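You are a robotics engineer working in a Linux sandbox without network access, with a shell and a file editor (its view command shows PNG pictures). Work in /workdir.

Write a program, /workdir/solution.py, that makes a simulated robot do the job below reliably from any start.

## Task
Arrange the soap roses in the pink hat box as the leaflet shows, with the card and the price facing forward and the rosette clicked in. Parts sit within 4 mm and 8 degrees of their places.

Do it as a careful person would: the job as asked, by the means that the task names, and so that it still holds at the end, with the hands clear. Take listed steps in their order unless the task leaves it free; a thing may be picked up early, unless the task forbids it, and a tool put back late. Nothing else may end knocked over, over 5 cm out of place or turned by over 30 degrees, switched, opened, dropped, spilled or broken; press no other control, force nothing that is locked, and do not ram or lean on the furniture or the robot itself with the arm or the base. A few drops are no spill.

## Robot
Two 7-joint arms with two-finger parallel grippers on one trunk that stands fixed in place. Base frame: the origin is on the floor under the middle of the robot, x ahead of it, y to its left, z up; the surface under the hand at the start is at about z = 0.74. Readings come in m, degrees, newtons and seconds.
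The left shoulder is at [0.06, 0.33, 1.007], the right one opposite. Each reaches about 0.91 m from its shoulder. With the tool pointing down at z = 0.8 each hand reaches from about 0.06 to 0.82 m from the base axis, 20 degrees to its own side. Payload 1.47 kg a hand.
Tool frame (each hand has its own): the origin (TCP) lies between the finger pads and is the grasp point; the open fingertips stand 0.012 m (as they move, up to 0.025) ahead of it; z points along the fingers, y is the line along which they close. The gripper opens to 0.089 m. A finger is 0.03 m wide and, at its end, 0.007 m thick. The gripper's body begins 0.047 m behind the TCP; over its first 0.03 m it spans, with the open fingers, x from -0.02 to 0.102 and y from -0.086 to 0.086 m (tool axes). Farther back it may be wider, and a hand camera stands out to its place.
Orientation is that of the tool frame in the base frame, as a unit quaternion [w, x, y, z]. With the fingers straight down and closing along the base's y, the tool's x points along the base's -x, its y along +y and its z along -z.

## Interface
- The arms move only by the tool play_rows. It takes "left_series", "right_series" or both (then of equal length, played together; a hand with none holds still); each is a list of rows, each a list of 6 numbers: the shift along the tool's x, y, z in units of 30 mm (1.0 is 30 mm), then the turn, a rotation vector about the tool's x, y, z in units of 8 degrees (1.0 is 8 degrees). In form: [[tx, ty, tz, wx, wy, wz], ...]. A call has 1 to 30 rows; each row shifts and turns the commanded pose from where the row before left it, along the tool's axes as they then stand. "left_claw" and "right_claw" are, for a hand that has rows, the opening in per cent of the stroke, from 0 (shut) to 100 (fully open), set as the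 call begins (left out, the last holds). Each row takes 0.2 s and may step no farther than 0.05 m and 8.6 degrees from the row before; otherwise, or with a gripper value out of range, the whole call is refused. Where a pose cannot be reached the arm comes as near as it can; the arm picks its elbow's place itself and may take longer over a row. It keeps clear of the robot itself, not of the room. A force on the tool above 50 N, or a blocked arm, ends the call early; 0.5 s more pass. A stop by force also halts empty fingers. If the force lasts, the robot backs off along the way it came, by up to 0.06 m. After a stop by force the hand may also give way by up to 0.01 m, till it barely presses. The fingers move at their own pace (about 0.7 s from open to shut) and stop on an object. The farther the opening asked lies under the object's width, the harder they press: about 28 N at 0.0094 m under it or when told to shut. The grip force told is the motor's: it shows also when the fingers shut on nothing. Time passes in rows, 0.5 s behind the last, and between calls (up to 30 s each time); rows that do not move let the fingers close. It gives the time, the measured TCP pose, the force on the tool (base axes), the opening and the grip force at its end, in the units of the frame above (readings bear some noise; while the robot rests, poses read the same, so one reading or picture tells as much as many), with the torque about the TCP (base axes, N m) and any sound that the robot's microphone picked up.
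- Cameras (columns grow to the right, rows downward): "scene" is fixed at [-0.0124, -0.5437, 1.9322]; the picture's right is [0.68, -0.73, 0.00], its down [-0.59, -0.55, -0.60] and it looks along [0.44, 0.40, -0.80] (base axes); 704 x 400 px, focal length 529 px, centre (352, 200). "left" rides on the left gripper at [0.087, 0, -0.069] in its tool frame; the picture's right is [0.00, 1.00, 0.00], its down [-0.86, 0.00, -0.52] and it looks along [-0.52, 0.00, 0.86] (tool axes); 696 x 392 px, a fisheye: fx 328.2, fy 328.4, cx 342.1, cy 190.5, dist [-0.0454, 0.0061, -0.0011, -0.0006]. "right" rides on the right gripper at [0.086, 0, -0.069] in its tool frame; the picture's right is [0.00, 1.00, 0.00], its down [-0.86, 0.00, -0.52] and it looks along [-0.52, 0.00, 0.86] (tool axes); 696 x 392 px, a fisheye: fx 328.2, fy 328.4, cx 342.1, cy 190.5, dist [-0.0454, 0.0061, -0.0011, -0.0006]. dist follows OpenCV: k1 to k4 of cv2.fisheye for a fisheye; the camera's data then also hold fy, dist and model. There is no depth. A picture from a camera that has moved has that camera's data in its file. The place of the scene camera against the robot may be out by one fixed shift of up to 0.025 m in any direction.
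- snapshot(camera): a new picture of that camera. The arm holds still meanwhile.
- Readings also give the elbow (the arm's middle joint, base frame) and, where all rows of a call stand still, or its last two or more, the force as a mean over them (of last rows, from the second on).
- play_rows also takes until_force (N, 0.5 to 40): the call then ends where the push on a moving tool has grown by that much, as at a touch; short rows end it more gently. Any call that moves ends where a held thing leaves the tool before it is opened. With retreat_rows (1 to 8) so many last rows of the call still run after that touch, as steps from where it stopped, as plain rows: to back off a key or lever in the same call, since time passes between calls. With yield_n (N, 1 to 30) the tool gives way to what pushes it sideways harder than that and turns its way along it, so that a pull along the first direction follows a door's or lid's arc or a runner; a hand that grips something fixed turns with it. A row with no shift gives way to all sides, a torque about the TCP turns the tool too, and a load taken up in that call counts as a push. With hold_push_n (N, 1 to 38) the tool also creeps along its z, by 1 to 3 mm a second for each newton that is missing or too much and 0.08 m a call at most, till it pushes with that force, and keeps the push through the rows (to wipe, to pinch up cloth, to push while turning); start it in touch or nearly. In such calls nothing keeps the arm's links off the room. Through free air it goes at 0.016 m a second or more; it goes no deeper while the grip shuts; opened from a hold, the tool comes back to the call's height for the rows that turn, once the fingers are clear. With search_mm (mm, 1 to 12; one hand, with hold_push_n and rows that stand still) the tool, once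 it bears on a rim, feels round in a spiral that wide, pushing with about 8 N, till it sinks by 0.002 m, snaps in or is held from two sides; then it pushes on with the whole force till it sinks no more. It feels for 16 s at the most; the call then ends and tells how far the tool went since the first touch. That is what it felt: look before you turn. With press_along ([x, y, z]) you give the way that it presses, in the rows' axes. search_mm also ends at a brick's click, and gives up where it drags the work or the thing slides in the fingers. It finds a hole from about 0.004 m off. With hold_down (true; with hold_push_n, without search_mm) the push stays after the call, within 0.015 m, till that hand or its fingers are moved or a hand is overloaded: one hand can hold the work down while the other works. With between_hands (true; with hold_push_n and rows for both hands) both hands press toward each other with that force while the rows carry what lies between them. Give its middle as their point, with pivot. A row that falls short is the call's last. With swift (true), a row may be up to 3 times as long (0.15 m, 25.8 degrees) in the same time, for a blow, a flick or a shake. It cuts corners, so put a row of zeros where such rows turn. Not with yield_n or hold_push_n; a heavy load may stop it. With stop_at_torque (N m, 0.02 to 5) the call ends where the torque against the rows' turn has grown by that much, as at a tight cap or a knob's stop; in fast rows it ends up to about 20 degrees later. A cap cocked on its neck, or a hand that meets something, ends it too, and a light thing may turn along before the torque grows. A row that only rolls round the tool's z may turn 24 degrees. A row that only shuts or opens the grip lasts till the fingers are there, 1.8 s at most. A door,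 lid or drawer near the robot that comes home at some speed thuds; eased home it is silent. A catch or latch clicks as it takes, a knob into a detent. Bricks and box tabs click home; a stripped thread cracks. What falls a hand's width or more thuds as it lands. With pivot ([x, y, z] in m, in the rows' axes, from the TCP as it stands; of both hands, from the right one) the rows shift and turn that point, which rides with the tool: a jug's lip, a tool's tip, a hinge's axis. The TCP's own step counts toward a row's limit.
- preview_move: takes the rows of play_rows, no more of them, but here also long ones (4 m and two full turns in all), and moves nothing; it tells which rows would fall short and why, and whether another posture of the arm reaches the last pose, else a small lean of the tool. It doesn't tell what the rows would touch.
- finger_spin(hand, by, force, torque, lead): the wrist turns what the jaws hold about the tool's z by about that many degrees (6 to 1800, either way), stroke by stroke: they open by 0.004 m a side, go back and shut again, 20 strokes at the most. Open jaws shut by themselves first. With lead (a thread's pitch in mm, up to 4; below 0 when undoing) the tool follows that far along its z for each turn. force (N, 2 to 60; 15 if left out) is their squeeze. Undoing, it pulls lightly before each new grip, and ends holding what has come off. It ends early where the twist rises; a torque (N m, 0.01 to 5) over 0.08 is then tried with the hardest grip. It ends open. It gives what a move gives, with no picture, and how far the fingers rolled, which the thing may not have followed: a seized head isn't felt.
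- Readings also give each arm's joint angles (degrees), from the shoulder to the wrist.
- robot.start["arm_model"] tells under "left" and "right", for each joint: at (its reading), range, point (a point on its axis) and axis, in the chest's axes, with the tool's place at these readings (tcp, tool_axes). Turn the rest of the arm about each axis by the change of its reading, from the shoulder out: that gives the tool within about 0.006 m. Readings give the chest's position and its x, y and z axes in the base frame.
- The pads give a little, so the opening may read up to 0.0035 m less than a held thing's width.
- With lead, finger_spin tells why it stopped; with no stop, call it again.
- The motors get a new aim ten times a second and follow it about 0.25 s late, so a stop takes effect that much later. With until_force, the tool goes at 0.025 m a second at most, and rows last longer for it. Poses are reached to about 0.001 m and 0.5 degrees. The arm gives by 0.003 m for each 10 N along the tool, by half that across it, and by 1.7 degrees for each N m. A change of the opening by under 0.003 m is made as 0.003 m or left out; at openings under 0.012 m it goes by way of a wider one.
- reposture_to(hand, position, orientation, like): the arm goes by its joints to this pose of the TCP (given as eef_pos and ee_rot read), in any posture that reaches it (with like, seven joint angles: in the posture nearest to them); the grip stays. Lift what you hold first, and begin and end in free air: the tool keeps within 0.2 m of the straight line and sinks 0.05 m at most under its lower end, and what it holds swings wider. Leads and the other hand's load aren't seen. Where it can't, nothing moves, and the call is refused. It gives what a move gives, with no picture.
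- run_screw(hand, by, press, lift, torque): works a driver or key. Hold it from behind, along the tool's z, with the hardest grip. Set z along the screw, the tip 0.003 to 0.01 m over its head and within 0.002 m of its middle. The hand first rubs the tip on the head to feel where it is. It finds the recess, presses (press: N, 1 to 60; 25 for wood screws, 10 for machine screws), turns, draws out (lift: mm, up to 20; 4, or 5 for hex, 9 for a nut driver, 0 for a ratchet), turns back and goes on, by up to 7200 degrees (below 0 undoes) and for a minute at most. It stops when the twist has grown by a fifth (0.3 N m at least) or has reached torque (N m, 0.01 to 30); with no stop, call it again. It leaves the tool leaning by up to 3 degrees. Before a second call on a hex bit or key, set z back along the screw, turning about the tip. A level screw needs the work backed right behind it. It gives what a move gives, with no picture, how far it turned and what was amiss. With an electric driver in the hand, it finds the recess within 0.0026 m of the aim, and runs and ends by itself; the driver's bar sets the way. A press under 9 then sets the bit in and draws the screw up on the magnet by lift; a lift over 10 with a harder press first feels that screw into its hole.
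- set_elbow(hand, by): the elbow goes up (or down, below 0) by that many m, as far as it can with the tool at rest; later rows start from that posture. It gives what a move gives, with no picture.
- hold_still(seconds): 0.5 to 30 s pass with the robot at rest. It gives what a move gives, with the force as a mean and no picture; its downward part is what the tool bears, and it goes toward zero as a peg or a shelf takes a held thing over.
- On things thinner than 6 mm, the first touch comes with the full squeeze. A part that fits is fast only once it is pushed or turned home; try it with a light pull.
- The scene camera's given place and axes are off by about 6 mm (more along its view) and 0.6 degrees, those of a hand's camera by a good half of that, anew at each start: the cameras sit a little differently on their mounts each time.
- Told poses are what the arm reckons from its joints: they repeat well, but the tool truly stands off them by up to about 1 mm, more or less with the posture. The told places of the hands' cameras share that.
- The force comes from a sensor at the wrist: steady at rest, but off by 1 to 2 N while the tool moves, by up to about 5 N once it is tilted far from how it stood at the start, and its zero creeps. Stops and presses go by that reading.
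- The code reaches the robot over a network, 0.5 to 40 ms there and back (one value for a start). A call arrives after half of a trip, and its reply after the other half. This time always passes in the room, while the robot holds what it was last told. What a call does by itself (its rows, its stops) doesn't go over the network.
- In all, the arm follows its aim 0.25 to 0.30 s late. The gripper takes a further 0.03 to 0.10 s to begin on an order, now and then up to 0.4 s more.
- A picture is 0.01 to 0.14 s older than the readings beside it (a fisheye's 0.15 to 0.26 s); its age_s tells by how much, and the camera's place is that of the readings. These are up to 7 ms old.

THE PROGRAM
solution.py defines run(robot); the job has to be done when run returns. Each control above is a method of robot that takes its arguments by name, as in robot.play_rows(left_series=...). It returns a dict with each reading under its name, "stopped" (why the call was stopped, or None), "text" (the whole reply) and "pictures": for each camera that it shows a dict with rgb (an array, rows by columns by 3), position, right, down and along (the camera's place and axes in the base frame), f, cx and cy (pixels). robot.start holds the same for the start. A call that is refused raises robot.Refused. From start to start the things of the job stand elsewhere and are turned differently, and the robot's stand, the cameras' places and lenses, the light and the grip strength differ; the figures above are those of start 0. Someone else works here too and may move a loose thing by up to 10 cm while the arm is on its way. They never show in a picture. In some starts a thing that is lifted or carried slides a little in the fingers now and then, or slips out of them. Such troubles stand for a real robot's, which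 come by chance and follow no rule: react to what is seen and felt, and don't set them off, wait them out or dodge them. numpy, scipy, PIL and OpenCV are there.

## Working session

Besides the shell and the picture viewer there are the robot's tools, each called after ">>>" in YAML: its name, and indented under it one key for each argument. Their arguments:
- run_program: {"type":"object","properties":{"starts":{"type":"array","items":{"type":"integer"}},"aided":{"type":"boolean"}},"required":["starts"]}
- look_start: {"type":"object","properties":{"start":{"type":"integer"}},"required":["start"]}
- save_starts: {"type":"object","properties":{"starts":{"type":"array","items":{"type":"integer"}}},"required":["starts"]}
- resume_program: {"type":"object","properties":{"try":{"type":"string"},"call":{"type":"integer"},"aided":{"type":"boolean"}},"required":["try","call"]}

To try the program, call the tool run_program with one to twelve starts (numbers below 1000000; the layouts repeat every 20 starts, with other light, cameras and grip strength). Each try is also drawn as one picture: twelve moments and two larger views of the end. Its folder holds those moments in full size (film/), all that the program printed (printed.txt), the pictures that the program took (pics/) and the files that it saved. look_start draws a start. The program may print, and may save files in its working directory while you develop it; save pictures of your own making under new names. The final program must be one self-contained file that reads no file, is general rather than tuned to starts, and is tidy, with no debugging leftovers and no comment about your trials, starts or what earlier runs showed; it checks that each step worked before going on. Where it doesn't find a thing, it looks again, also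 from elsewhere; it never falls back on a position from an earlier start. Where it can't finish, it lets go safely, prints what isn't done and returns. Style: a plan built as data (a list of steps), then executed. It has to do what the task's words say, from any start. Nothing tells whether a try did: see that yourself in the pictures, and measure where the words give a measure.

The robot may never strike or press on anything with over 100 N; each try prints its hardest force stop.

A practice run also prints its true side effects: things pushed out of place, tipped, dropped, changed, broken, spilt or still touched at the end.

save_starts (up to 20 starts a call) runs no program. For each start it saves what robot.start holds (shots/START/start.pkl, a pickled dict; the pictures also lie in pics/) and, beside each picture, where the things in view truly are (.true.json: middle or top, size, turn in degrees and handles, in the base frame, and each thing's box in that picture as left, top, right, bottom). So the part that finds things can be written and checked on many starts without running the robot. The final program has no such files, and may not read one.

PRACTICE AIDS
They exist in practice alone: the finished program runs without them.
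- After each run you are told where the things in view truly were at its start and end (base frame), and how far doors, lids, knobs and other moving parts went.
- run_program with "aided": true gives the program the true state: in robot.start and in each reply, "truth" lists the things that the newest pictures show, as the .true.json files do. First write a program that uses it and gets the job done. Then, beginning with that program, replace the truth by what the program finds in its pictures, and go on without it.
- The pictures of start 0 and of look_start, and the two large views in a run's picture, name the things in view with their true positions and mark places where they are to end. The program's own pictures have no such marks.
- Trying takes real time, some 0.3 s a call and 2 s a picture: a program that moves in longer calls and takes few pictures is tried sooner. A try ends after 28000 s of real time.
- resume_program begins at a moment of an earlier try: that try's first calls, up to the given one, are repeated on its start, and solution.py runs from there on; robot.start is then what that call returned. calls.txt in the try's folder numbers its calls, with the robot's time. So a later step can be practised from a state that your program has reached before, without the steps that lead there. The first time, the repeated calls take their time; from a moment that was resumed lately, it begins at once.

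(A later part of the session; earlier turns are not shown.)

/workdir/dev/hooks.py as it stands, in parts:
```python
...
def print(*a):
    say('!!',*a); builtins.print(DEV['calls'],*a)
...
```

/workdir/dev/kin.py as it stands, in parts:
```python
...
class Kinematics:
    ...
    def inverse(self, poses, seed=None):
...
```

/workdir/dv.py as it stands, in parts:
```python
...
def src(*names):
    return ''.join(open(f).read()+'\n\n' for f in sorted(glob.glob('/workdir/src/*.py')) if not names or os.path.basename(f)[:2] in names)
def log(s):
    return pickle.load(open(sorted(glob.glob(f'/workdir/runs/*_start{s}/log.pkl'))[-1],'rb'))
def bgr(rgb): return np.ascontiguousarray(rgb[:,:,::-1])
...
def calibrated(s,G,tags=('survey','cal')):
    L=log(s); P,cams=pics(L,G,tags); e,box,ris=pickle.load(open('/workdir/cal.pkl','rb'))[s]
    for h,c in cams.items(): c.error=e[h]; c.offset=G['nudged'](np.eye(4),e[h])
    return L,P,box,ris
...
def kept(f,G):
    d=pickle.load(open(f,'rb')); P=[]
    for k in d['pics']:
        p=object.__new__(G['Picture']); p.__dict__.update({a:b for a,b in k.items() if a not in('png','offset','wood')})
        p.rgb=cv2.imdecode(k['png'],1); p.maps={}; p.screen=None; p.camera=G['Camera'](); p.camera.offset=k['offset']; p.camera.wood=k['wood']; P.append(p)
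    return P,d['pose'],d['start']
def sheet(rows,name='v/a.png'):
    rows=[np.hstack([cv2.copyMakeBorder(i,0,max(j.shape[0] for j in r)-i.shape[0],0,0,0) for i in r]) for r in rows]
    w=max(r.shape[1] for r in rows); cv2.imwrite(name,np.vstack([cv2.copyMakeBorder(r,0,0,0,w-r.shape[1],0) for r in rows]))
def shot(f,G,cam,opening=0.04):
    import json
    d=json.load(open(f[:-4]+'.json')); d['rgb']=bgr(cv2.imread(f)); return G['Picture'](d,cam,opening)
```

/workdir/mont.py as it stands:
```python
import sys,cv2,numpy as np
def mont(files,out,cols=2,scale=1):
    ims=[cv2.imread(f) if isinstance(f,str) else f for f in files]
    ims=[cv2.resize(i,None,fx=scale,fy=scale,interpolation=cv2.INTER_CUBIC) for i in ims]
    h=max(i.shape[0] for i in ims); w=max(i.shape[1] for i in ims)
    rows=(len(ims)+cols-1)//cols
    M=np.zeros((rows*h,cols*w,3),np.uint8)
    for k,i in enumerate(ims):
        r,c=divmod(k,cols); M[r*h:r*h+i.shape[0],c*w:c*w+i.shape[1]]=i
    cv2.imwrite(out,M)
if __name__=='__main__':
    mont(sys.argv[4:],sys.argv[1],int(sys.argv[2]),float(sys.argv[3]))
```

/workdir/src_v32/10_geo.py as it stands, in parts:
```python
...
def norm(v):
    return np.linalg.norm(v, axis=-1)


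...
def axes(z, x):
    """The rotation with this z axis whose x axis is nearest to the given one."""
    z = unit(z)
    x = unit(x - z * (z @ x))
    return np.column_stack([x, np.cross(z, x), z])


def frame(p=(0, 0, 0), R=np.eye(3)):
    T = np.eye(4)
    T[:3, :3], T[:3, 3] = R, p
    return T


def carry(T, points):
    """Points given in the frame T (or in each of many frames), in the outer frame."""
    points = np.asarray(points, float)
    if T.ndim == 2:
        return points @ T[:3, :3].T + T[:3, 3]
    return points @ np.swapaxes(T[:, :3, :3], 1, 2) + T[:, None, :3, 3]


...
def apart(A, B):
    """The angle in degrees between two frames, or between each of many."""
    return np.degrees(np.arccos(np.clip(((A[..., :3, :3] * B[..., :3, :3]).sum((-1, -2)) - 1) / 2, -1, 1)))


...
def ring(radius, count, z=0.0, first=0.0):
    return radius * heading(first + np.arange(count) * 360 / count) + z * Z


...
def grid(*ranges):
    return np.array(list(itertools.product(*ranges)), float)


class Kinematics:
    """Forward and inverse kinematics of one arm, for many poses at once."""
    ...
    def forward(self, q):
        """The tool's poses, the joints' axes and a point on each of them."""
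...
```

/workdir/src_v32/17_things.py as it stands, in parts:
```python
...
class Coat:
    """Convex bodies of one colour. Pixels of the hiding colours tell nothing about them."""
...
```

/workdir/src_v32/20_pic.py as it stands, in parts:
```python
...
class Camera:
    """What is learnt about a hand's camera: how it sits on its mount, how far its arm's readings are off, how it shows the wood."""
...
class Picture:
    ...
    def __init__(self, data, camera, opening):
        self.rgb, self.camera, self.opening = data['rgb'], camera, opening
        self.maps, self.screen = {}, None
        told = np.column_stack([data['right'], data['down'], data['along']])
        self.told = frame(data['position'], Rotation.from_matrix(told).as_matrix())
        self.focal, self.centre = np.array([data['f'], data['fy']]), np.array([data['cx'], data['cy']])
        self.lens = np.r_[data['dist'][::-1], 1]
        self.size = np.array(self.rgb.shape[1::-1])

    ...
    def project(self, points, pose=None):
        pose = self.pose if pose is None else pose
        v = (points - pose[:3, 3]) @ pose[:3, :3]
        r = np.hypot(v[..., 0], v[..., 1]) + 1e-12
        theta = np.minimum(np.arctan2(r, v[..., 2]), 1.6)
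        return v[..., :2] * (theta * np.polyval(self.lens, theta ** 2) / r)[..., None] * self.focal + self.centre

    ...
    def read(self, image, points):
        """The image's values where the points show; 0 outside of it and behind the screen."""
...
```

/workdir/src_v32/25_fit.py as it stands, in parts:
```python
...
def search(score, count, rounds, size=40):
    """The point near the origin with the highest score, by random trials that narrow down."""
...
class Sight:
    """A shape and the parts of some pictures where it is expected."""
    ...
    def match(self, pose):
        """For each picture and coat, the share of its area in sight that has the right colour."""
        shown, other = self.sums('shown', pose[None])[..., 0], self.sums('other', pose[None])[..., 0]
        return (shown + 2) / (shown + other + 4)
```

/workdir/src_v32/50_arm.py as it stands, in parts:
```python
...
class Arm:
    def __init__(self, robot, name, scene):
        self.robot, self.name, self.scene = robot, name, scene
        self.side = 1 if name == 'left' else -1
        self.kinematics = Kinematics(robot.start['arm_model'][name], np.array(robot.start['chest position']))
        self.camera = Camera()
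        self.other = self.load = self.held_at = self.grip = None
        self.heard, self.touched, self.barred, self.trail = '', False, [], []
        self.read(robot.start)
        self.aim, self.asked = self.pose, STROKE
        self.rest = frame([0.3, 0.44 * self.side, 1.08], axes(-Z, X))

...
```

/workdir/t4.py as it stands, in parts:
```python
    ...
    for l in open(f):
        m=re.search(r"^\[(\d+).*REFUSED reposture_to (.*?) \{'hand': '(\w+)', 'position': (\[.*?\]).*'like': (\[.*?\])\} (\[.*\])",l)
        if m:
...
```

```bash
cd /workdir; cat > t23.py <<'E'
from dv import *
import re,ast
exec(src())
R=log(20)['start']; K={h:Kinematics(R['arm_model'][h],np.array(R['chest position'])) for h in('left','right')}
seen=set()
for f in sorted(glob.glob('runs/03[12]_*/log.txt')):
    for l in open(f):
        if 'REFUSED reposture' in l:
            d=ast.literal_eval(l[l.index('{'):l.index('}')+1]); now=ast.literal_eval(l[l.index('}')+1:].strip())
            key=(f,tuple(np.round(d['position'],1)))
            if key in seen: continue
            seen.add(key)
            q=np.radians([now,d['like']]); T,D,J=K[d['hand']].forward(q)
            print(f[9:17],l.split()[0],d['hand'][0],'tcp',T[0,:3,3].round(2),T[1,:3,3].round(2),'j5',J[0,4].round(2),J[1,4].round(2),'j7',J[1,6].round(2),'q',np.degrees(q[1]).round().astype(int))
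E
python t23.py; sed -n 95,170p src/10_geo.py; ls runs/032_start111/pics | sort -n | tail -4
```

```text
start86/ [133 l tcp [ 0.35 -0.32  0.81] [ 0.34 -0.35  0.83] j5 [ 0.29 -0.22  1.04] [ 0.2  -0.26  1.03] j7 [ 0.24 -0.34  0.95] q [ 77  54   0  67 -45  55  35]
start86/ [318 l tcp [0.27 0.07 1.05] [ 0.12 -0.03  1.05] j5 [0.11 0.08 1.26] [-0.04  0.07  1.23] j7 [ 0.   -0.01  1.15] q [ 104  -23    6  136  -48   82 -127]
start86/ [323 l tcp [ 0.19 -0.04  0.99] [ 0.11 -0.03  1.01] j5 [0.04 0.06 1.17] [-0.04  0.06  1.2 ] j7 [-0.   -0.01  1.11] q [ 101  -20    8  140  -48   77 -121]
start86/ [328 l tcp [ 0.2  -0.09  0.94] [ 0.22 -0.1   0.91] j5 [ 0.01 -0.12  1.11] [ 0.01 -0.17  1.05] j7 [ 0.1  -0.17  0.96] q [ 95  32   0 101 -49 100 147]
start86/ [387 r tcp [0.31 0.03 0.98] [0.25 0.06 0.96] j5 [0.13 0.01 1.17] [0.08 0.11 1.15] j7 [0.15 0.13 1.05] q [ 87  13   0 111 -44  91 141]
start95/ [160 l tcp [ 0.4  -0.23  0.86] [ 0.36 -0.22  0.84] j5 [ 0.34 -0.22  1.11] [ 0.2  -0.19  1.04] j7 [ 0.25 -0.25  0.94] q [ 75  39   0  91 -58  62  -6]
start98/ [121 l tcp [ 0.38 -0.24  0.79] [ 0.29 -0.31  0.92] j5 [ 0.24 -0.16  1.  ] [ 0.12 -0.13  1.01] j7 [ 0.19 -0.23  1.01] q [132  52 -63 112  26   3 144]
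start105 [131 l tcp [ 0.38 -0.2   0.9 ] [ 0.31 -0.28  0.81] j5 [ 0.21 -0.05  1.02] [ 0.17 -0.2   1.01] j7 [ 0.23 -0.27  0.93] q [102  47 -34  91 -11  40  98]
start105 [868 r tcp [ 0.44 -0.15  0.97] [0.28 0.12 0.84] j5 [ 0.37 -0.1   1.21] [0.16 0.13 1.07] j7 [0.2  0.17 0.96] q [ 78  25   0 110 -37  66  20]
start106 [132 l tcp [ 0.35 -0.32  0.81] [ 0.34 -0.34  0.83] j5 [ 0.29 -0.22  1.04] [ 0.2  -0.26  1.03] j7 [ 0.24 -0.34  0.95] q [ 77  54   0  67 -46  55  35]
start106 [275 l tcp [0.27 0.11 1.04] [0.16 0.01 1.05] j5 [0.1  0.1  1.23] [-0.03  0.1   1.2 ] j7 [0.03 0.03 1.12] q [ 107  -28    3  146  -57   87 -150]
start106 [295 l tcp [ 0.19 -0.08  0.98] [ 0.22 -0.1   0.91] j5 [-0.01 -0.1   1.14] [ 0.02 -0.17  1.05] j7 [ 0.1  -0.17  0.96] q [ 95  32   0 101 -49 100 147]
start106 [300 l tcp [ 0.21 -0.05  0.93] [0.16 0.06 1.09] j5 [ 0.01 -0.03  1.09] [-0.04  0.09  1.24] j7 [0.03 0.04 1.16] q [111 -27   2 138 -50 106  81]
start106 [302 l tcp [ 0.18 -0.01  1.01] [0.16 0.05 1.09] j5 [-0.02  0.01  1.17] [-0.04  0.07  1.24] j7 [0.03 0.02 1.16] q [108 -24   3 136 -51 104  81]
start107 [1383 r tcp [ 0.47 -0.1   1.  ] [0.25 0.22 0.84] j5 [ 0.4  -0.06  1.24] [0.13 0.23 1.07] j7 [0.18 0.26 0.96] q [ 83  41   0  82 -33  77  17]
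start107 [1387 r tcp [0.28 0.2  0.85] [0.23 0.22 0.82] j5 [0.17 0.21 1.09] [0.08 0.25 1.03] j7 [0.14 0.28 0.92] q [ 88  49   0  75 -40  85  51]
start108 [538 r tcp [0.5  0.25 0.89] [0.34 0.36 0.83] j5 [0.36 0.2  1.1 ] [0.2  0.24 1.02] j7 [0.23 0.33 0.94] q [ 77  52   0  73 -59  47 -38]
start110 [240 l tcp [ 0.38 -0.16  0.87] [ 0.31 -0.16  0.84] j5 [ 0.37 -0.14  1.12] [ 0.15 -0.14  1.04] j7 [ 0.2  -0.19  0.94] q [ 79  28   0 109 -59  61   2]
start110 [244 l tcp [ 0.33 -0.15  0.84] [ 0.33 -0.18  0.86] j5 [ 0.19 -0.14  1.06] [ 0.18 -0.18  1.07] j7 [ 0.24 -0.22  0.97] q [ 77  34   0  95 -46  69 -40]
start111 [423 r tcp [ 0.45 -0.12  0.97] [0.25 0.16 0.82] j5 [ 0.38 -0.05  1.21] [0.1  0.19 1.03] j7 [0.16 0.22 0.92] q [ 85  38   0  95 -42  77  54]
start111 [427 r tcp [0.31 0.12 0.86] [0.27 0.16 0.84] j5 [0.18 0.17 1.07] [0.15 0.17 1.07] j7 [0.2  0.2  0.96] q [ 80  31   0 100 -35  70  19]
start112 [957 r tcp [ 0.63 -0.    0.94] [0.25 0.17 0.97] j5 [ 0.57 -0.06  1.19] [0.08 0.13 1.16] j7 [0.13 0.19 1.07] q [ 87  16   1 107 -52  74  85]
start112 [959 r tcp [0.29 0.16 0.96] [0.25 0.17 0.83] j5 [0.13 0.14 1.16] [0.09 0.14 1.03] j7 [0.13 0.19 0.93] q [ 87  29   0 110 -57  63  99]

def sphere(count):
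    """Directions spread evenly all round."""
    z = np.linspace(-1, 1, count + 2)[1:-1]
    return np.sqrt(1 - z ** 2)[:, None] * heading(137.508 * np.arange(count)) + z[:, None] * Z


def grid(*ranges):
    return np.array(list(itertools.product(*ranges)), float)


class Kinematics:
    """Forward and inverse kinematics of one arm, for many poses at once."""

    def __init__(self, model, chest):
        self.at = np.radians(model['at'])
        self.low, self.high = np.radians(model['range']).T + np.radians([[8], [-8]])
        self.low[3], self.high[3] = np.radians([24, 150])
        self.points = np.array(model['point']) + chest
        self.axes = unit(model['axis'])
        self.cross = np.array([np.cross(np.eye(3), a) for a in self.axes])
        tool_axes = Rotation.from_matrix(np.array(model['tool_axes']).T).as_matrix()
        self.tool = frame(np.array(model['tcp']) + chest, tool_axes)
        self.shoulder = self.points[0]

    def forward(self, q):
        """The tool's poses, the joints' axes and a point on each of them."""
        n = len(q)
        T = np.tile(np.eye(4), (n, 1, 1))
        R, t = T[:, :3, :3], T[:, :3, 3]
        directions, points = np.empty((n, 7, 3)), np.empty((n, 7, 3))
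        for j, K in enumerate(self.cross):
            directions[:, j], points[:, j] = R @ self.axes[j], R @ self.points[j] + t
            a = (q[:, j] - self.at[j])[:, None, None]
            R = R @ (np.eye(3) + np.sin(a) * K + (1 - np.cos(a)) * (K @ K))
            t = points[:, j] - R @ self.points[j]
        T[:, :3, :3], T[:, :3, 3] = R, t
        return T @ self.tool, directions, points

    def follow(self, poses, q, swing=None, steps=20):
        """Joint angles for the poses, reached from q, and which of them are reached."""
        for step in range(steps):
            T, directions, points = self.forward(q)
            spin = Rotation.from_matrix(poses[:, :3, :3] @ np.swapaxes(T[:, :3, :3], 1, 2))
            error = np.c_[poses[:, :3, 3] - T[:, :3, 3], 0.25 * spin.as_rotvec()]
            J = np.concatenate([np.cross(directions, T[:, None, :3, 3] - points), 0.25 * directions], 2)
            pull = np.zeros_like(q)
            if swing is not None and step < steps - 10:
                pull[:, 2] = 0.5 * (swing - q[:, 2])
            ease = np.where((q <= self.low) | (q >= self.high), 0.05, 1.0) * [1, 1, 0.5, 1, 1, 1, 1]
            Jw = J * ease[:, :, None]
            rest = error - np.einsum('nji,nj->ni', J, pull)
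            move = Jw @ np.linalg.solve(np.swapaxes(J, 1, 2) @ Jw + 2e-5 * np.eye(6), rest[:, :, None])
            move = move[:, :, 0] + pull
            move /= np.maximum(1, np.abs(move).max(1, keepdims=True) / 0.4)
            q = np.clip(q + move, self.low, self.high)
        return q, norm(error) < 0.001

    def solve(self, poses):
        """Joint angles for the poses, with the elbow as high as may be, and which are reached."""
        poses = np.asarray(poses).reshape(-1, 4, 4)
        best, done = np.zeros((len(poses), 7)), np.zeros(len(poses), bool)
        wrist = poses[:, :3, 3] - 0.25 * poses[:, :3, 2] - self.shoulder
        for swing in np.radians([0, 35, -35]):
            todo = np.flatnonzero(~done & (norm(wrist) < 0.76))
            if not len(todo):
                break
            q = np.tile(np.radians([0.0, 10, 0, 95, 0, 85, 0]), (len(todo), 1))
            q[:, 0] = -np.sign(self.shoulder[1]) * np.radians(azimuth(wrist[todo]))
            T, directions, _ = self.forward(q)
            E = np.swapaxes(T[:, :3, :3], 1, 2) @ poses[todo, :3, :3]
            twist = np.arctan2(E[:, 1, 0] - E[:, 0, 1], E[:, 0, 0] + E[:, 1, 1])
            q[:, 6] = twist * np.sign((directions[:, 6] * T[:, :3, 2]).sum(1))
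            best[todo], done[todo] = self.follow(poses[todo], q, swing, 32)
        return best, done
1653_left.json
1653_left.png
1656_left.json
1656_left.png
```

```bash
cd /workdir; ls runs/032_start111/film | tail -8; python - <<'E'
from dv import *
import json
exec(src())
cam=Camera()
fs=sorted(glob.glob('runs/032_start106/pics/*.json'),key=lambda p:int(os.path.basename(p).split('_')[0]))
out=[]
for f in fs:
    if 'scene' in f or 'true' in f: continue
    p=shot(f[:-5]+'.png',globals(),cam)
    px=p.project(np.array([[0,0,.74],[0,0,.9]]))
    if (px>20).all() and (px<[650,370]).all() and norm(px[0]-p.centre)<310: out.append((norm(p.eye-[0,0,.8]),f,p))
out.sort(key=lambda o:o[0]); print([(round(o[0],2),o[1][-16:]) for o in out[:6]])
ims=[]
for _,f,p in out[:3]:
    im=bgr(p.rgb)
    for c,r in (((0,0),.025),((.06,.33),.065),((.06,-.33),.065)):
        for z in (.74,.85,.95,1.05):
            cv2.polylines(im,[p.project(ring(r,16,z)+[*c,0]).astype(np.int32)],True,(0,255,255),1)
    ims.append(im)
sheet([ims])
E
```

```text
04_316s.png
05_481s.png
06_734s.png
07_912s.png
08_1122s.png
09_1384s.png
10_1799s.png
11_2194s.png
[(np.float64(0.47), 's/246_right.json'), (np.float64(0.52), 'cs/083_left.json'), (np.float64(0.55), 'cs/095_left.json'), (np.float64(0.56), 's/076_right.json'), (np.float64(0.76), 's/296_right.json')]
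```

View /workdir/v/a.png

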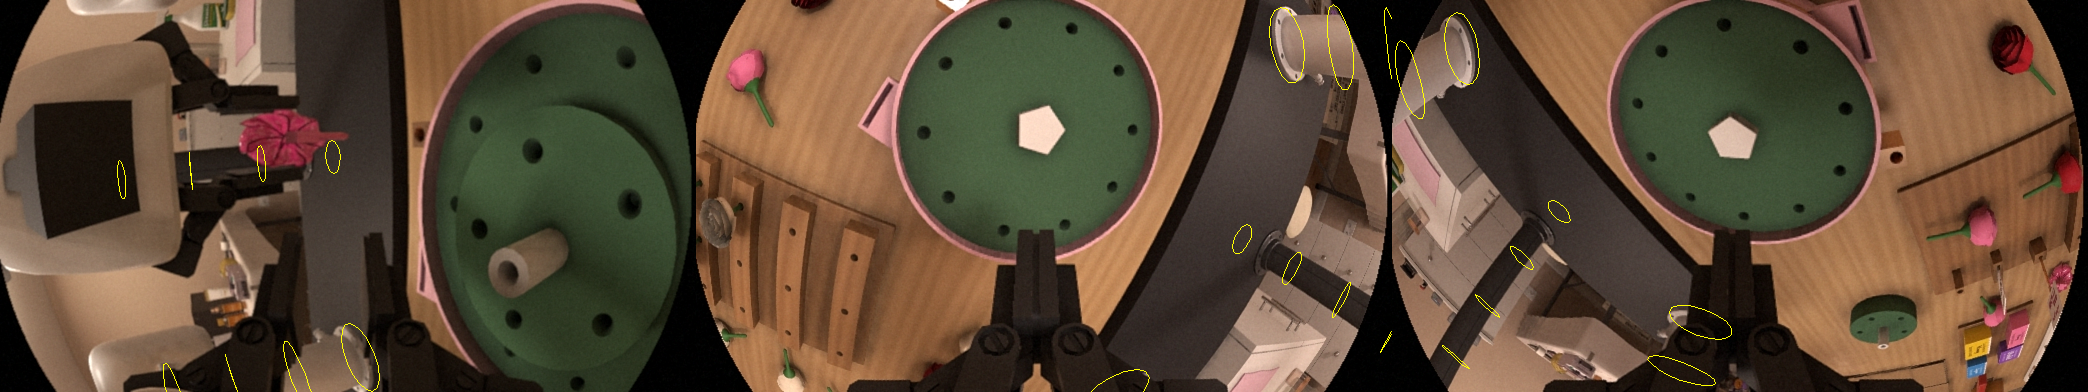

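```bash
cd /workdir; python - <<'E'
import glob,re,collections
S=collections.defaultdict(list)
for f in sorted(glob.glob('runs/032_*/log.txt')):
    k=None;n=0
    for l in open(f):
        if ' PLAN ' in l: w=l.split(); k=w[4]+(' '+w[5] if w[4]=='rose' and w[5]=='red' else ''); n=0
        if 'feel False' in l: n+=1
        if 'feel True' in l: S[k].append(n); n=0
for k,v in S.items(): print(k,collections.Counter(v))
E
cat > t24.py <<'E'
from dv import *
import re
exec(src())
C=[]
for d in sorted(glob.glob('runs/03[12]_*')):
    L=open(d+'/log.txt').read().split('\n'); 
    for i,l in enumerate(L):
        m=re.search(r'fit (fit_\d+_\d+)\.jpg white at \[\s*(\S+)\s+(\S+)\s+(\S+?)\s*\]',l)
        if m and .9<float(m.group(4))<.94 and 'feel' in ''.join(L[i:i+5]): C.append((d[9:],kept(f'{d}/{m.group(1)}.pkl',globals())))
def plates(g): return [grid([-.0008,.0008],[-.021-g,.021+g],[.008,.028+g]),grid([-.0008,.0008],[-.015-g,.015+g],[.02,.058+g])]
rows=[]
for g,slack in ((.003,[.002,.0004,.002,.004,.05,.004]),(.002,[.002,.0004,.002,.004,.05,.004])):
  out=[]
  for d,(P,pose,start) in C:
    about=start@frame([0,0,-.007],axes(Z,Y))
    S=Sight([Coat('white',plates(0),2,('satin',)),Coat('white',plates(g),-1,('satin',)),Coat('white',plates(-g),-1,('satin',))],P,start)
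    w=S.fit(start,slack,about); tip=lambda p:(carry(inverse(start)@p,.058*Z)-.058*Z)*1000
    out.append(tip(w)); 
    if g==.003: print(d,tip(pose).round(1),tip(w).round(1),'%.1f'%apart(w,start),S.match(w).T.round(2).tolist())
  print(g,np.mean(out,0),np.std(out,0))
E
python t24.py
```

```text
riser Counter({0: 10})
rosette Counter({0: 6, 4: 2, 2: 2})
price Counter({0: 7, 5: 1, 2: 1})
rose Counter({0: 89, 1: 1})
rose red Counter({0: 45})
card Counter({0: 8})
start102 [-0.4  1.  -1. ] [ 0.5  0.7 -2.4] 0.3 [[0.91, 0.91], [0.8, 0.81], [0.9, 0.9]]
start86 [ 0.8 -0.3 -1. ] [ 1.7 -0.5 -2. ] 1.0 [[0.96, 0.93], [0.8, 0.77], [0.96, 0.94]]
start90 [ 0.3  0.1 -0.7] [ 1.1 -0.  -2.3] 1.0 [[0.92, 0.92], [0.8, 0.8], [0.91, 0.91]]
start95 [ 1.9 -0.  -3.1] [ 1.2 -0.3 -1.8] 0.7 [[0.93, 0.93], [0.81, 0.8], [0.92, 0.92]]
start98 [-0.1  0.6 -1.1] [-0.1 -0.2 -2.2] 0.3 [[0.91, 0.89], [0.8, 0.77], [0.91, 0.87]]
start103 [-0.7  1.8 -2.5] [-0.5  2.1 -1.7] 0.5 [[0.9, 0.9], [0.79, 0.78], [0.9, 0.9]]
start105 [-0.1 -0.7 -1.5] [ 0.3  0.2 -2. ] 0.3 [[0.89, 0.89], [0.74, 0.78], [0.89, 0.87]]
start107 [ 8.3  0.2 -6. ] [0.8 1.3 0.2] 0.6 [[0.87, 0.88], [0.77, 0.77], [0.85, 0.85]]
start108 [ 1.2  1.1 -1.2] [ 1.   1.  -1.1] 1.6 [[0.95, 0.95], [0.81, 0.83], [0.96, 0.94]]
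start109 [-1.   0.6  0.4] [ 0.2  1.2 -0.7] 0.6 [[0.9, 0.92], [0.74, 0.8], [0.91, 0.91]]
start111 [ 0.3  0.5 -2.2] [-0.6  0.2 -2.5] 0.7 [[0.94, 0.93], [0.8, 0.81], [0.97, 0.92]]
start112 [ 0.8  0.2 -1.6] [ 0.4 -0.2 -0.8] 0.2 [[0.97, 0.93], [0.82, 0.79], [0.98, 0.92]]
0.003 [ 0.5055  0.456  -1.6031] [0.6678 0.7535 0.7928]
0.002 [ 0.2531  0.4003 -1.3418] [0.6712 0.7095 0.7282]
```

```bash
cd /workdir; python - <<'E'
from dv import *
exec(src())
rows=[];row=[]
for s in range(20,40):
    L,P,box,ris=calibrated(s,globals(),('survey',))
    x,y=np.arange(.7,0.0,-.002),np.arange(-.15,-.85,-.002)
    pts=x[:,None,None]*X+y[None,:,None]*Y+TABLE*Z
    tot=0;W=1e-6
    for p in P:
        w=(np.maximum((p.eye-pts)[...,2],0)/norm(p.eye-pts)**2)**6*p.read(p.seen,pts); tot=tot+w[...,None]*p.read(p.rgb,pts); W=W+w
    im=bgr(np.clip(tot/W[...,None],0,255).astype(np.uint8))
    for v in (.2,.3): cv2.line(im,(0,round((.7-v)/.002)),(8,round((.7-v)/.002)),(0,255,255),2)
    for v in (-.4,-.5,-.6): cv2.line(im,(round((-.15-v)/.002),340),(round((-.15-v)/.002),349),(0,255,255),2)
    cv2.putText(im,str(s),(5,20),0,.6,(0,255,255),2); row.append(im)
    if len(row)==5: rows.append(row); row=[]
sheet(rows)
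E
```

```text
(no output)
```

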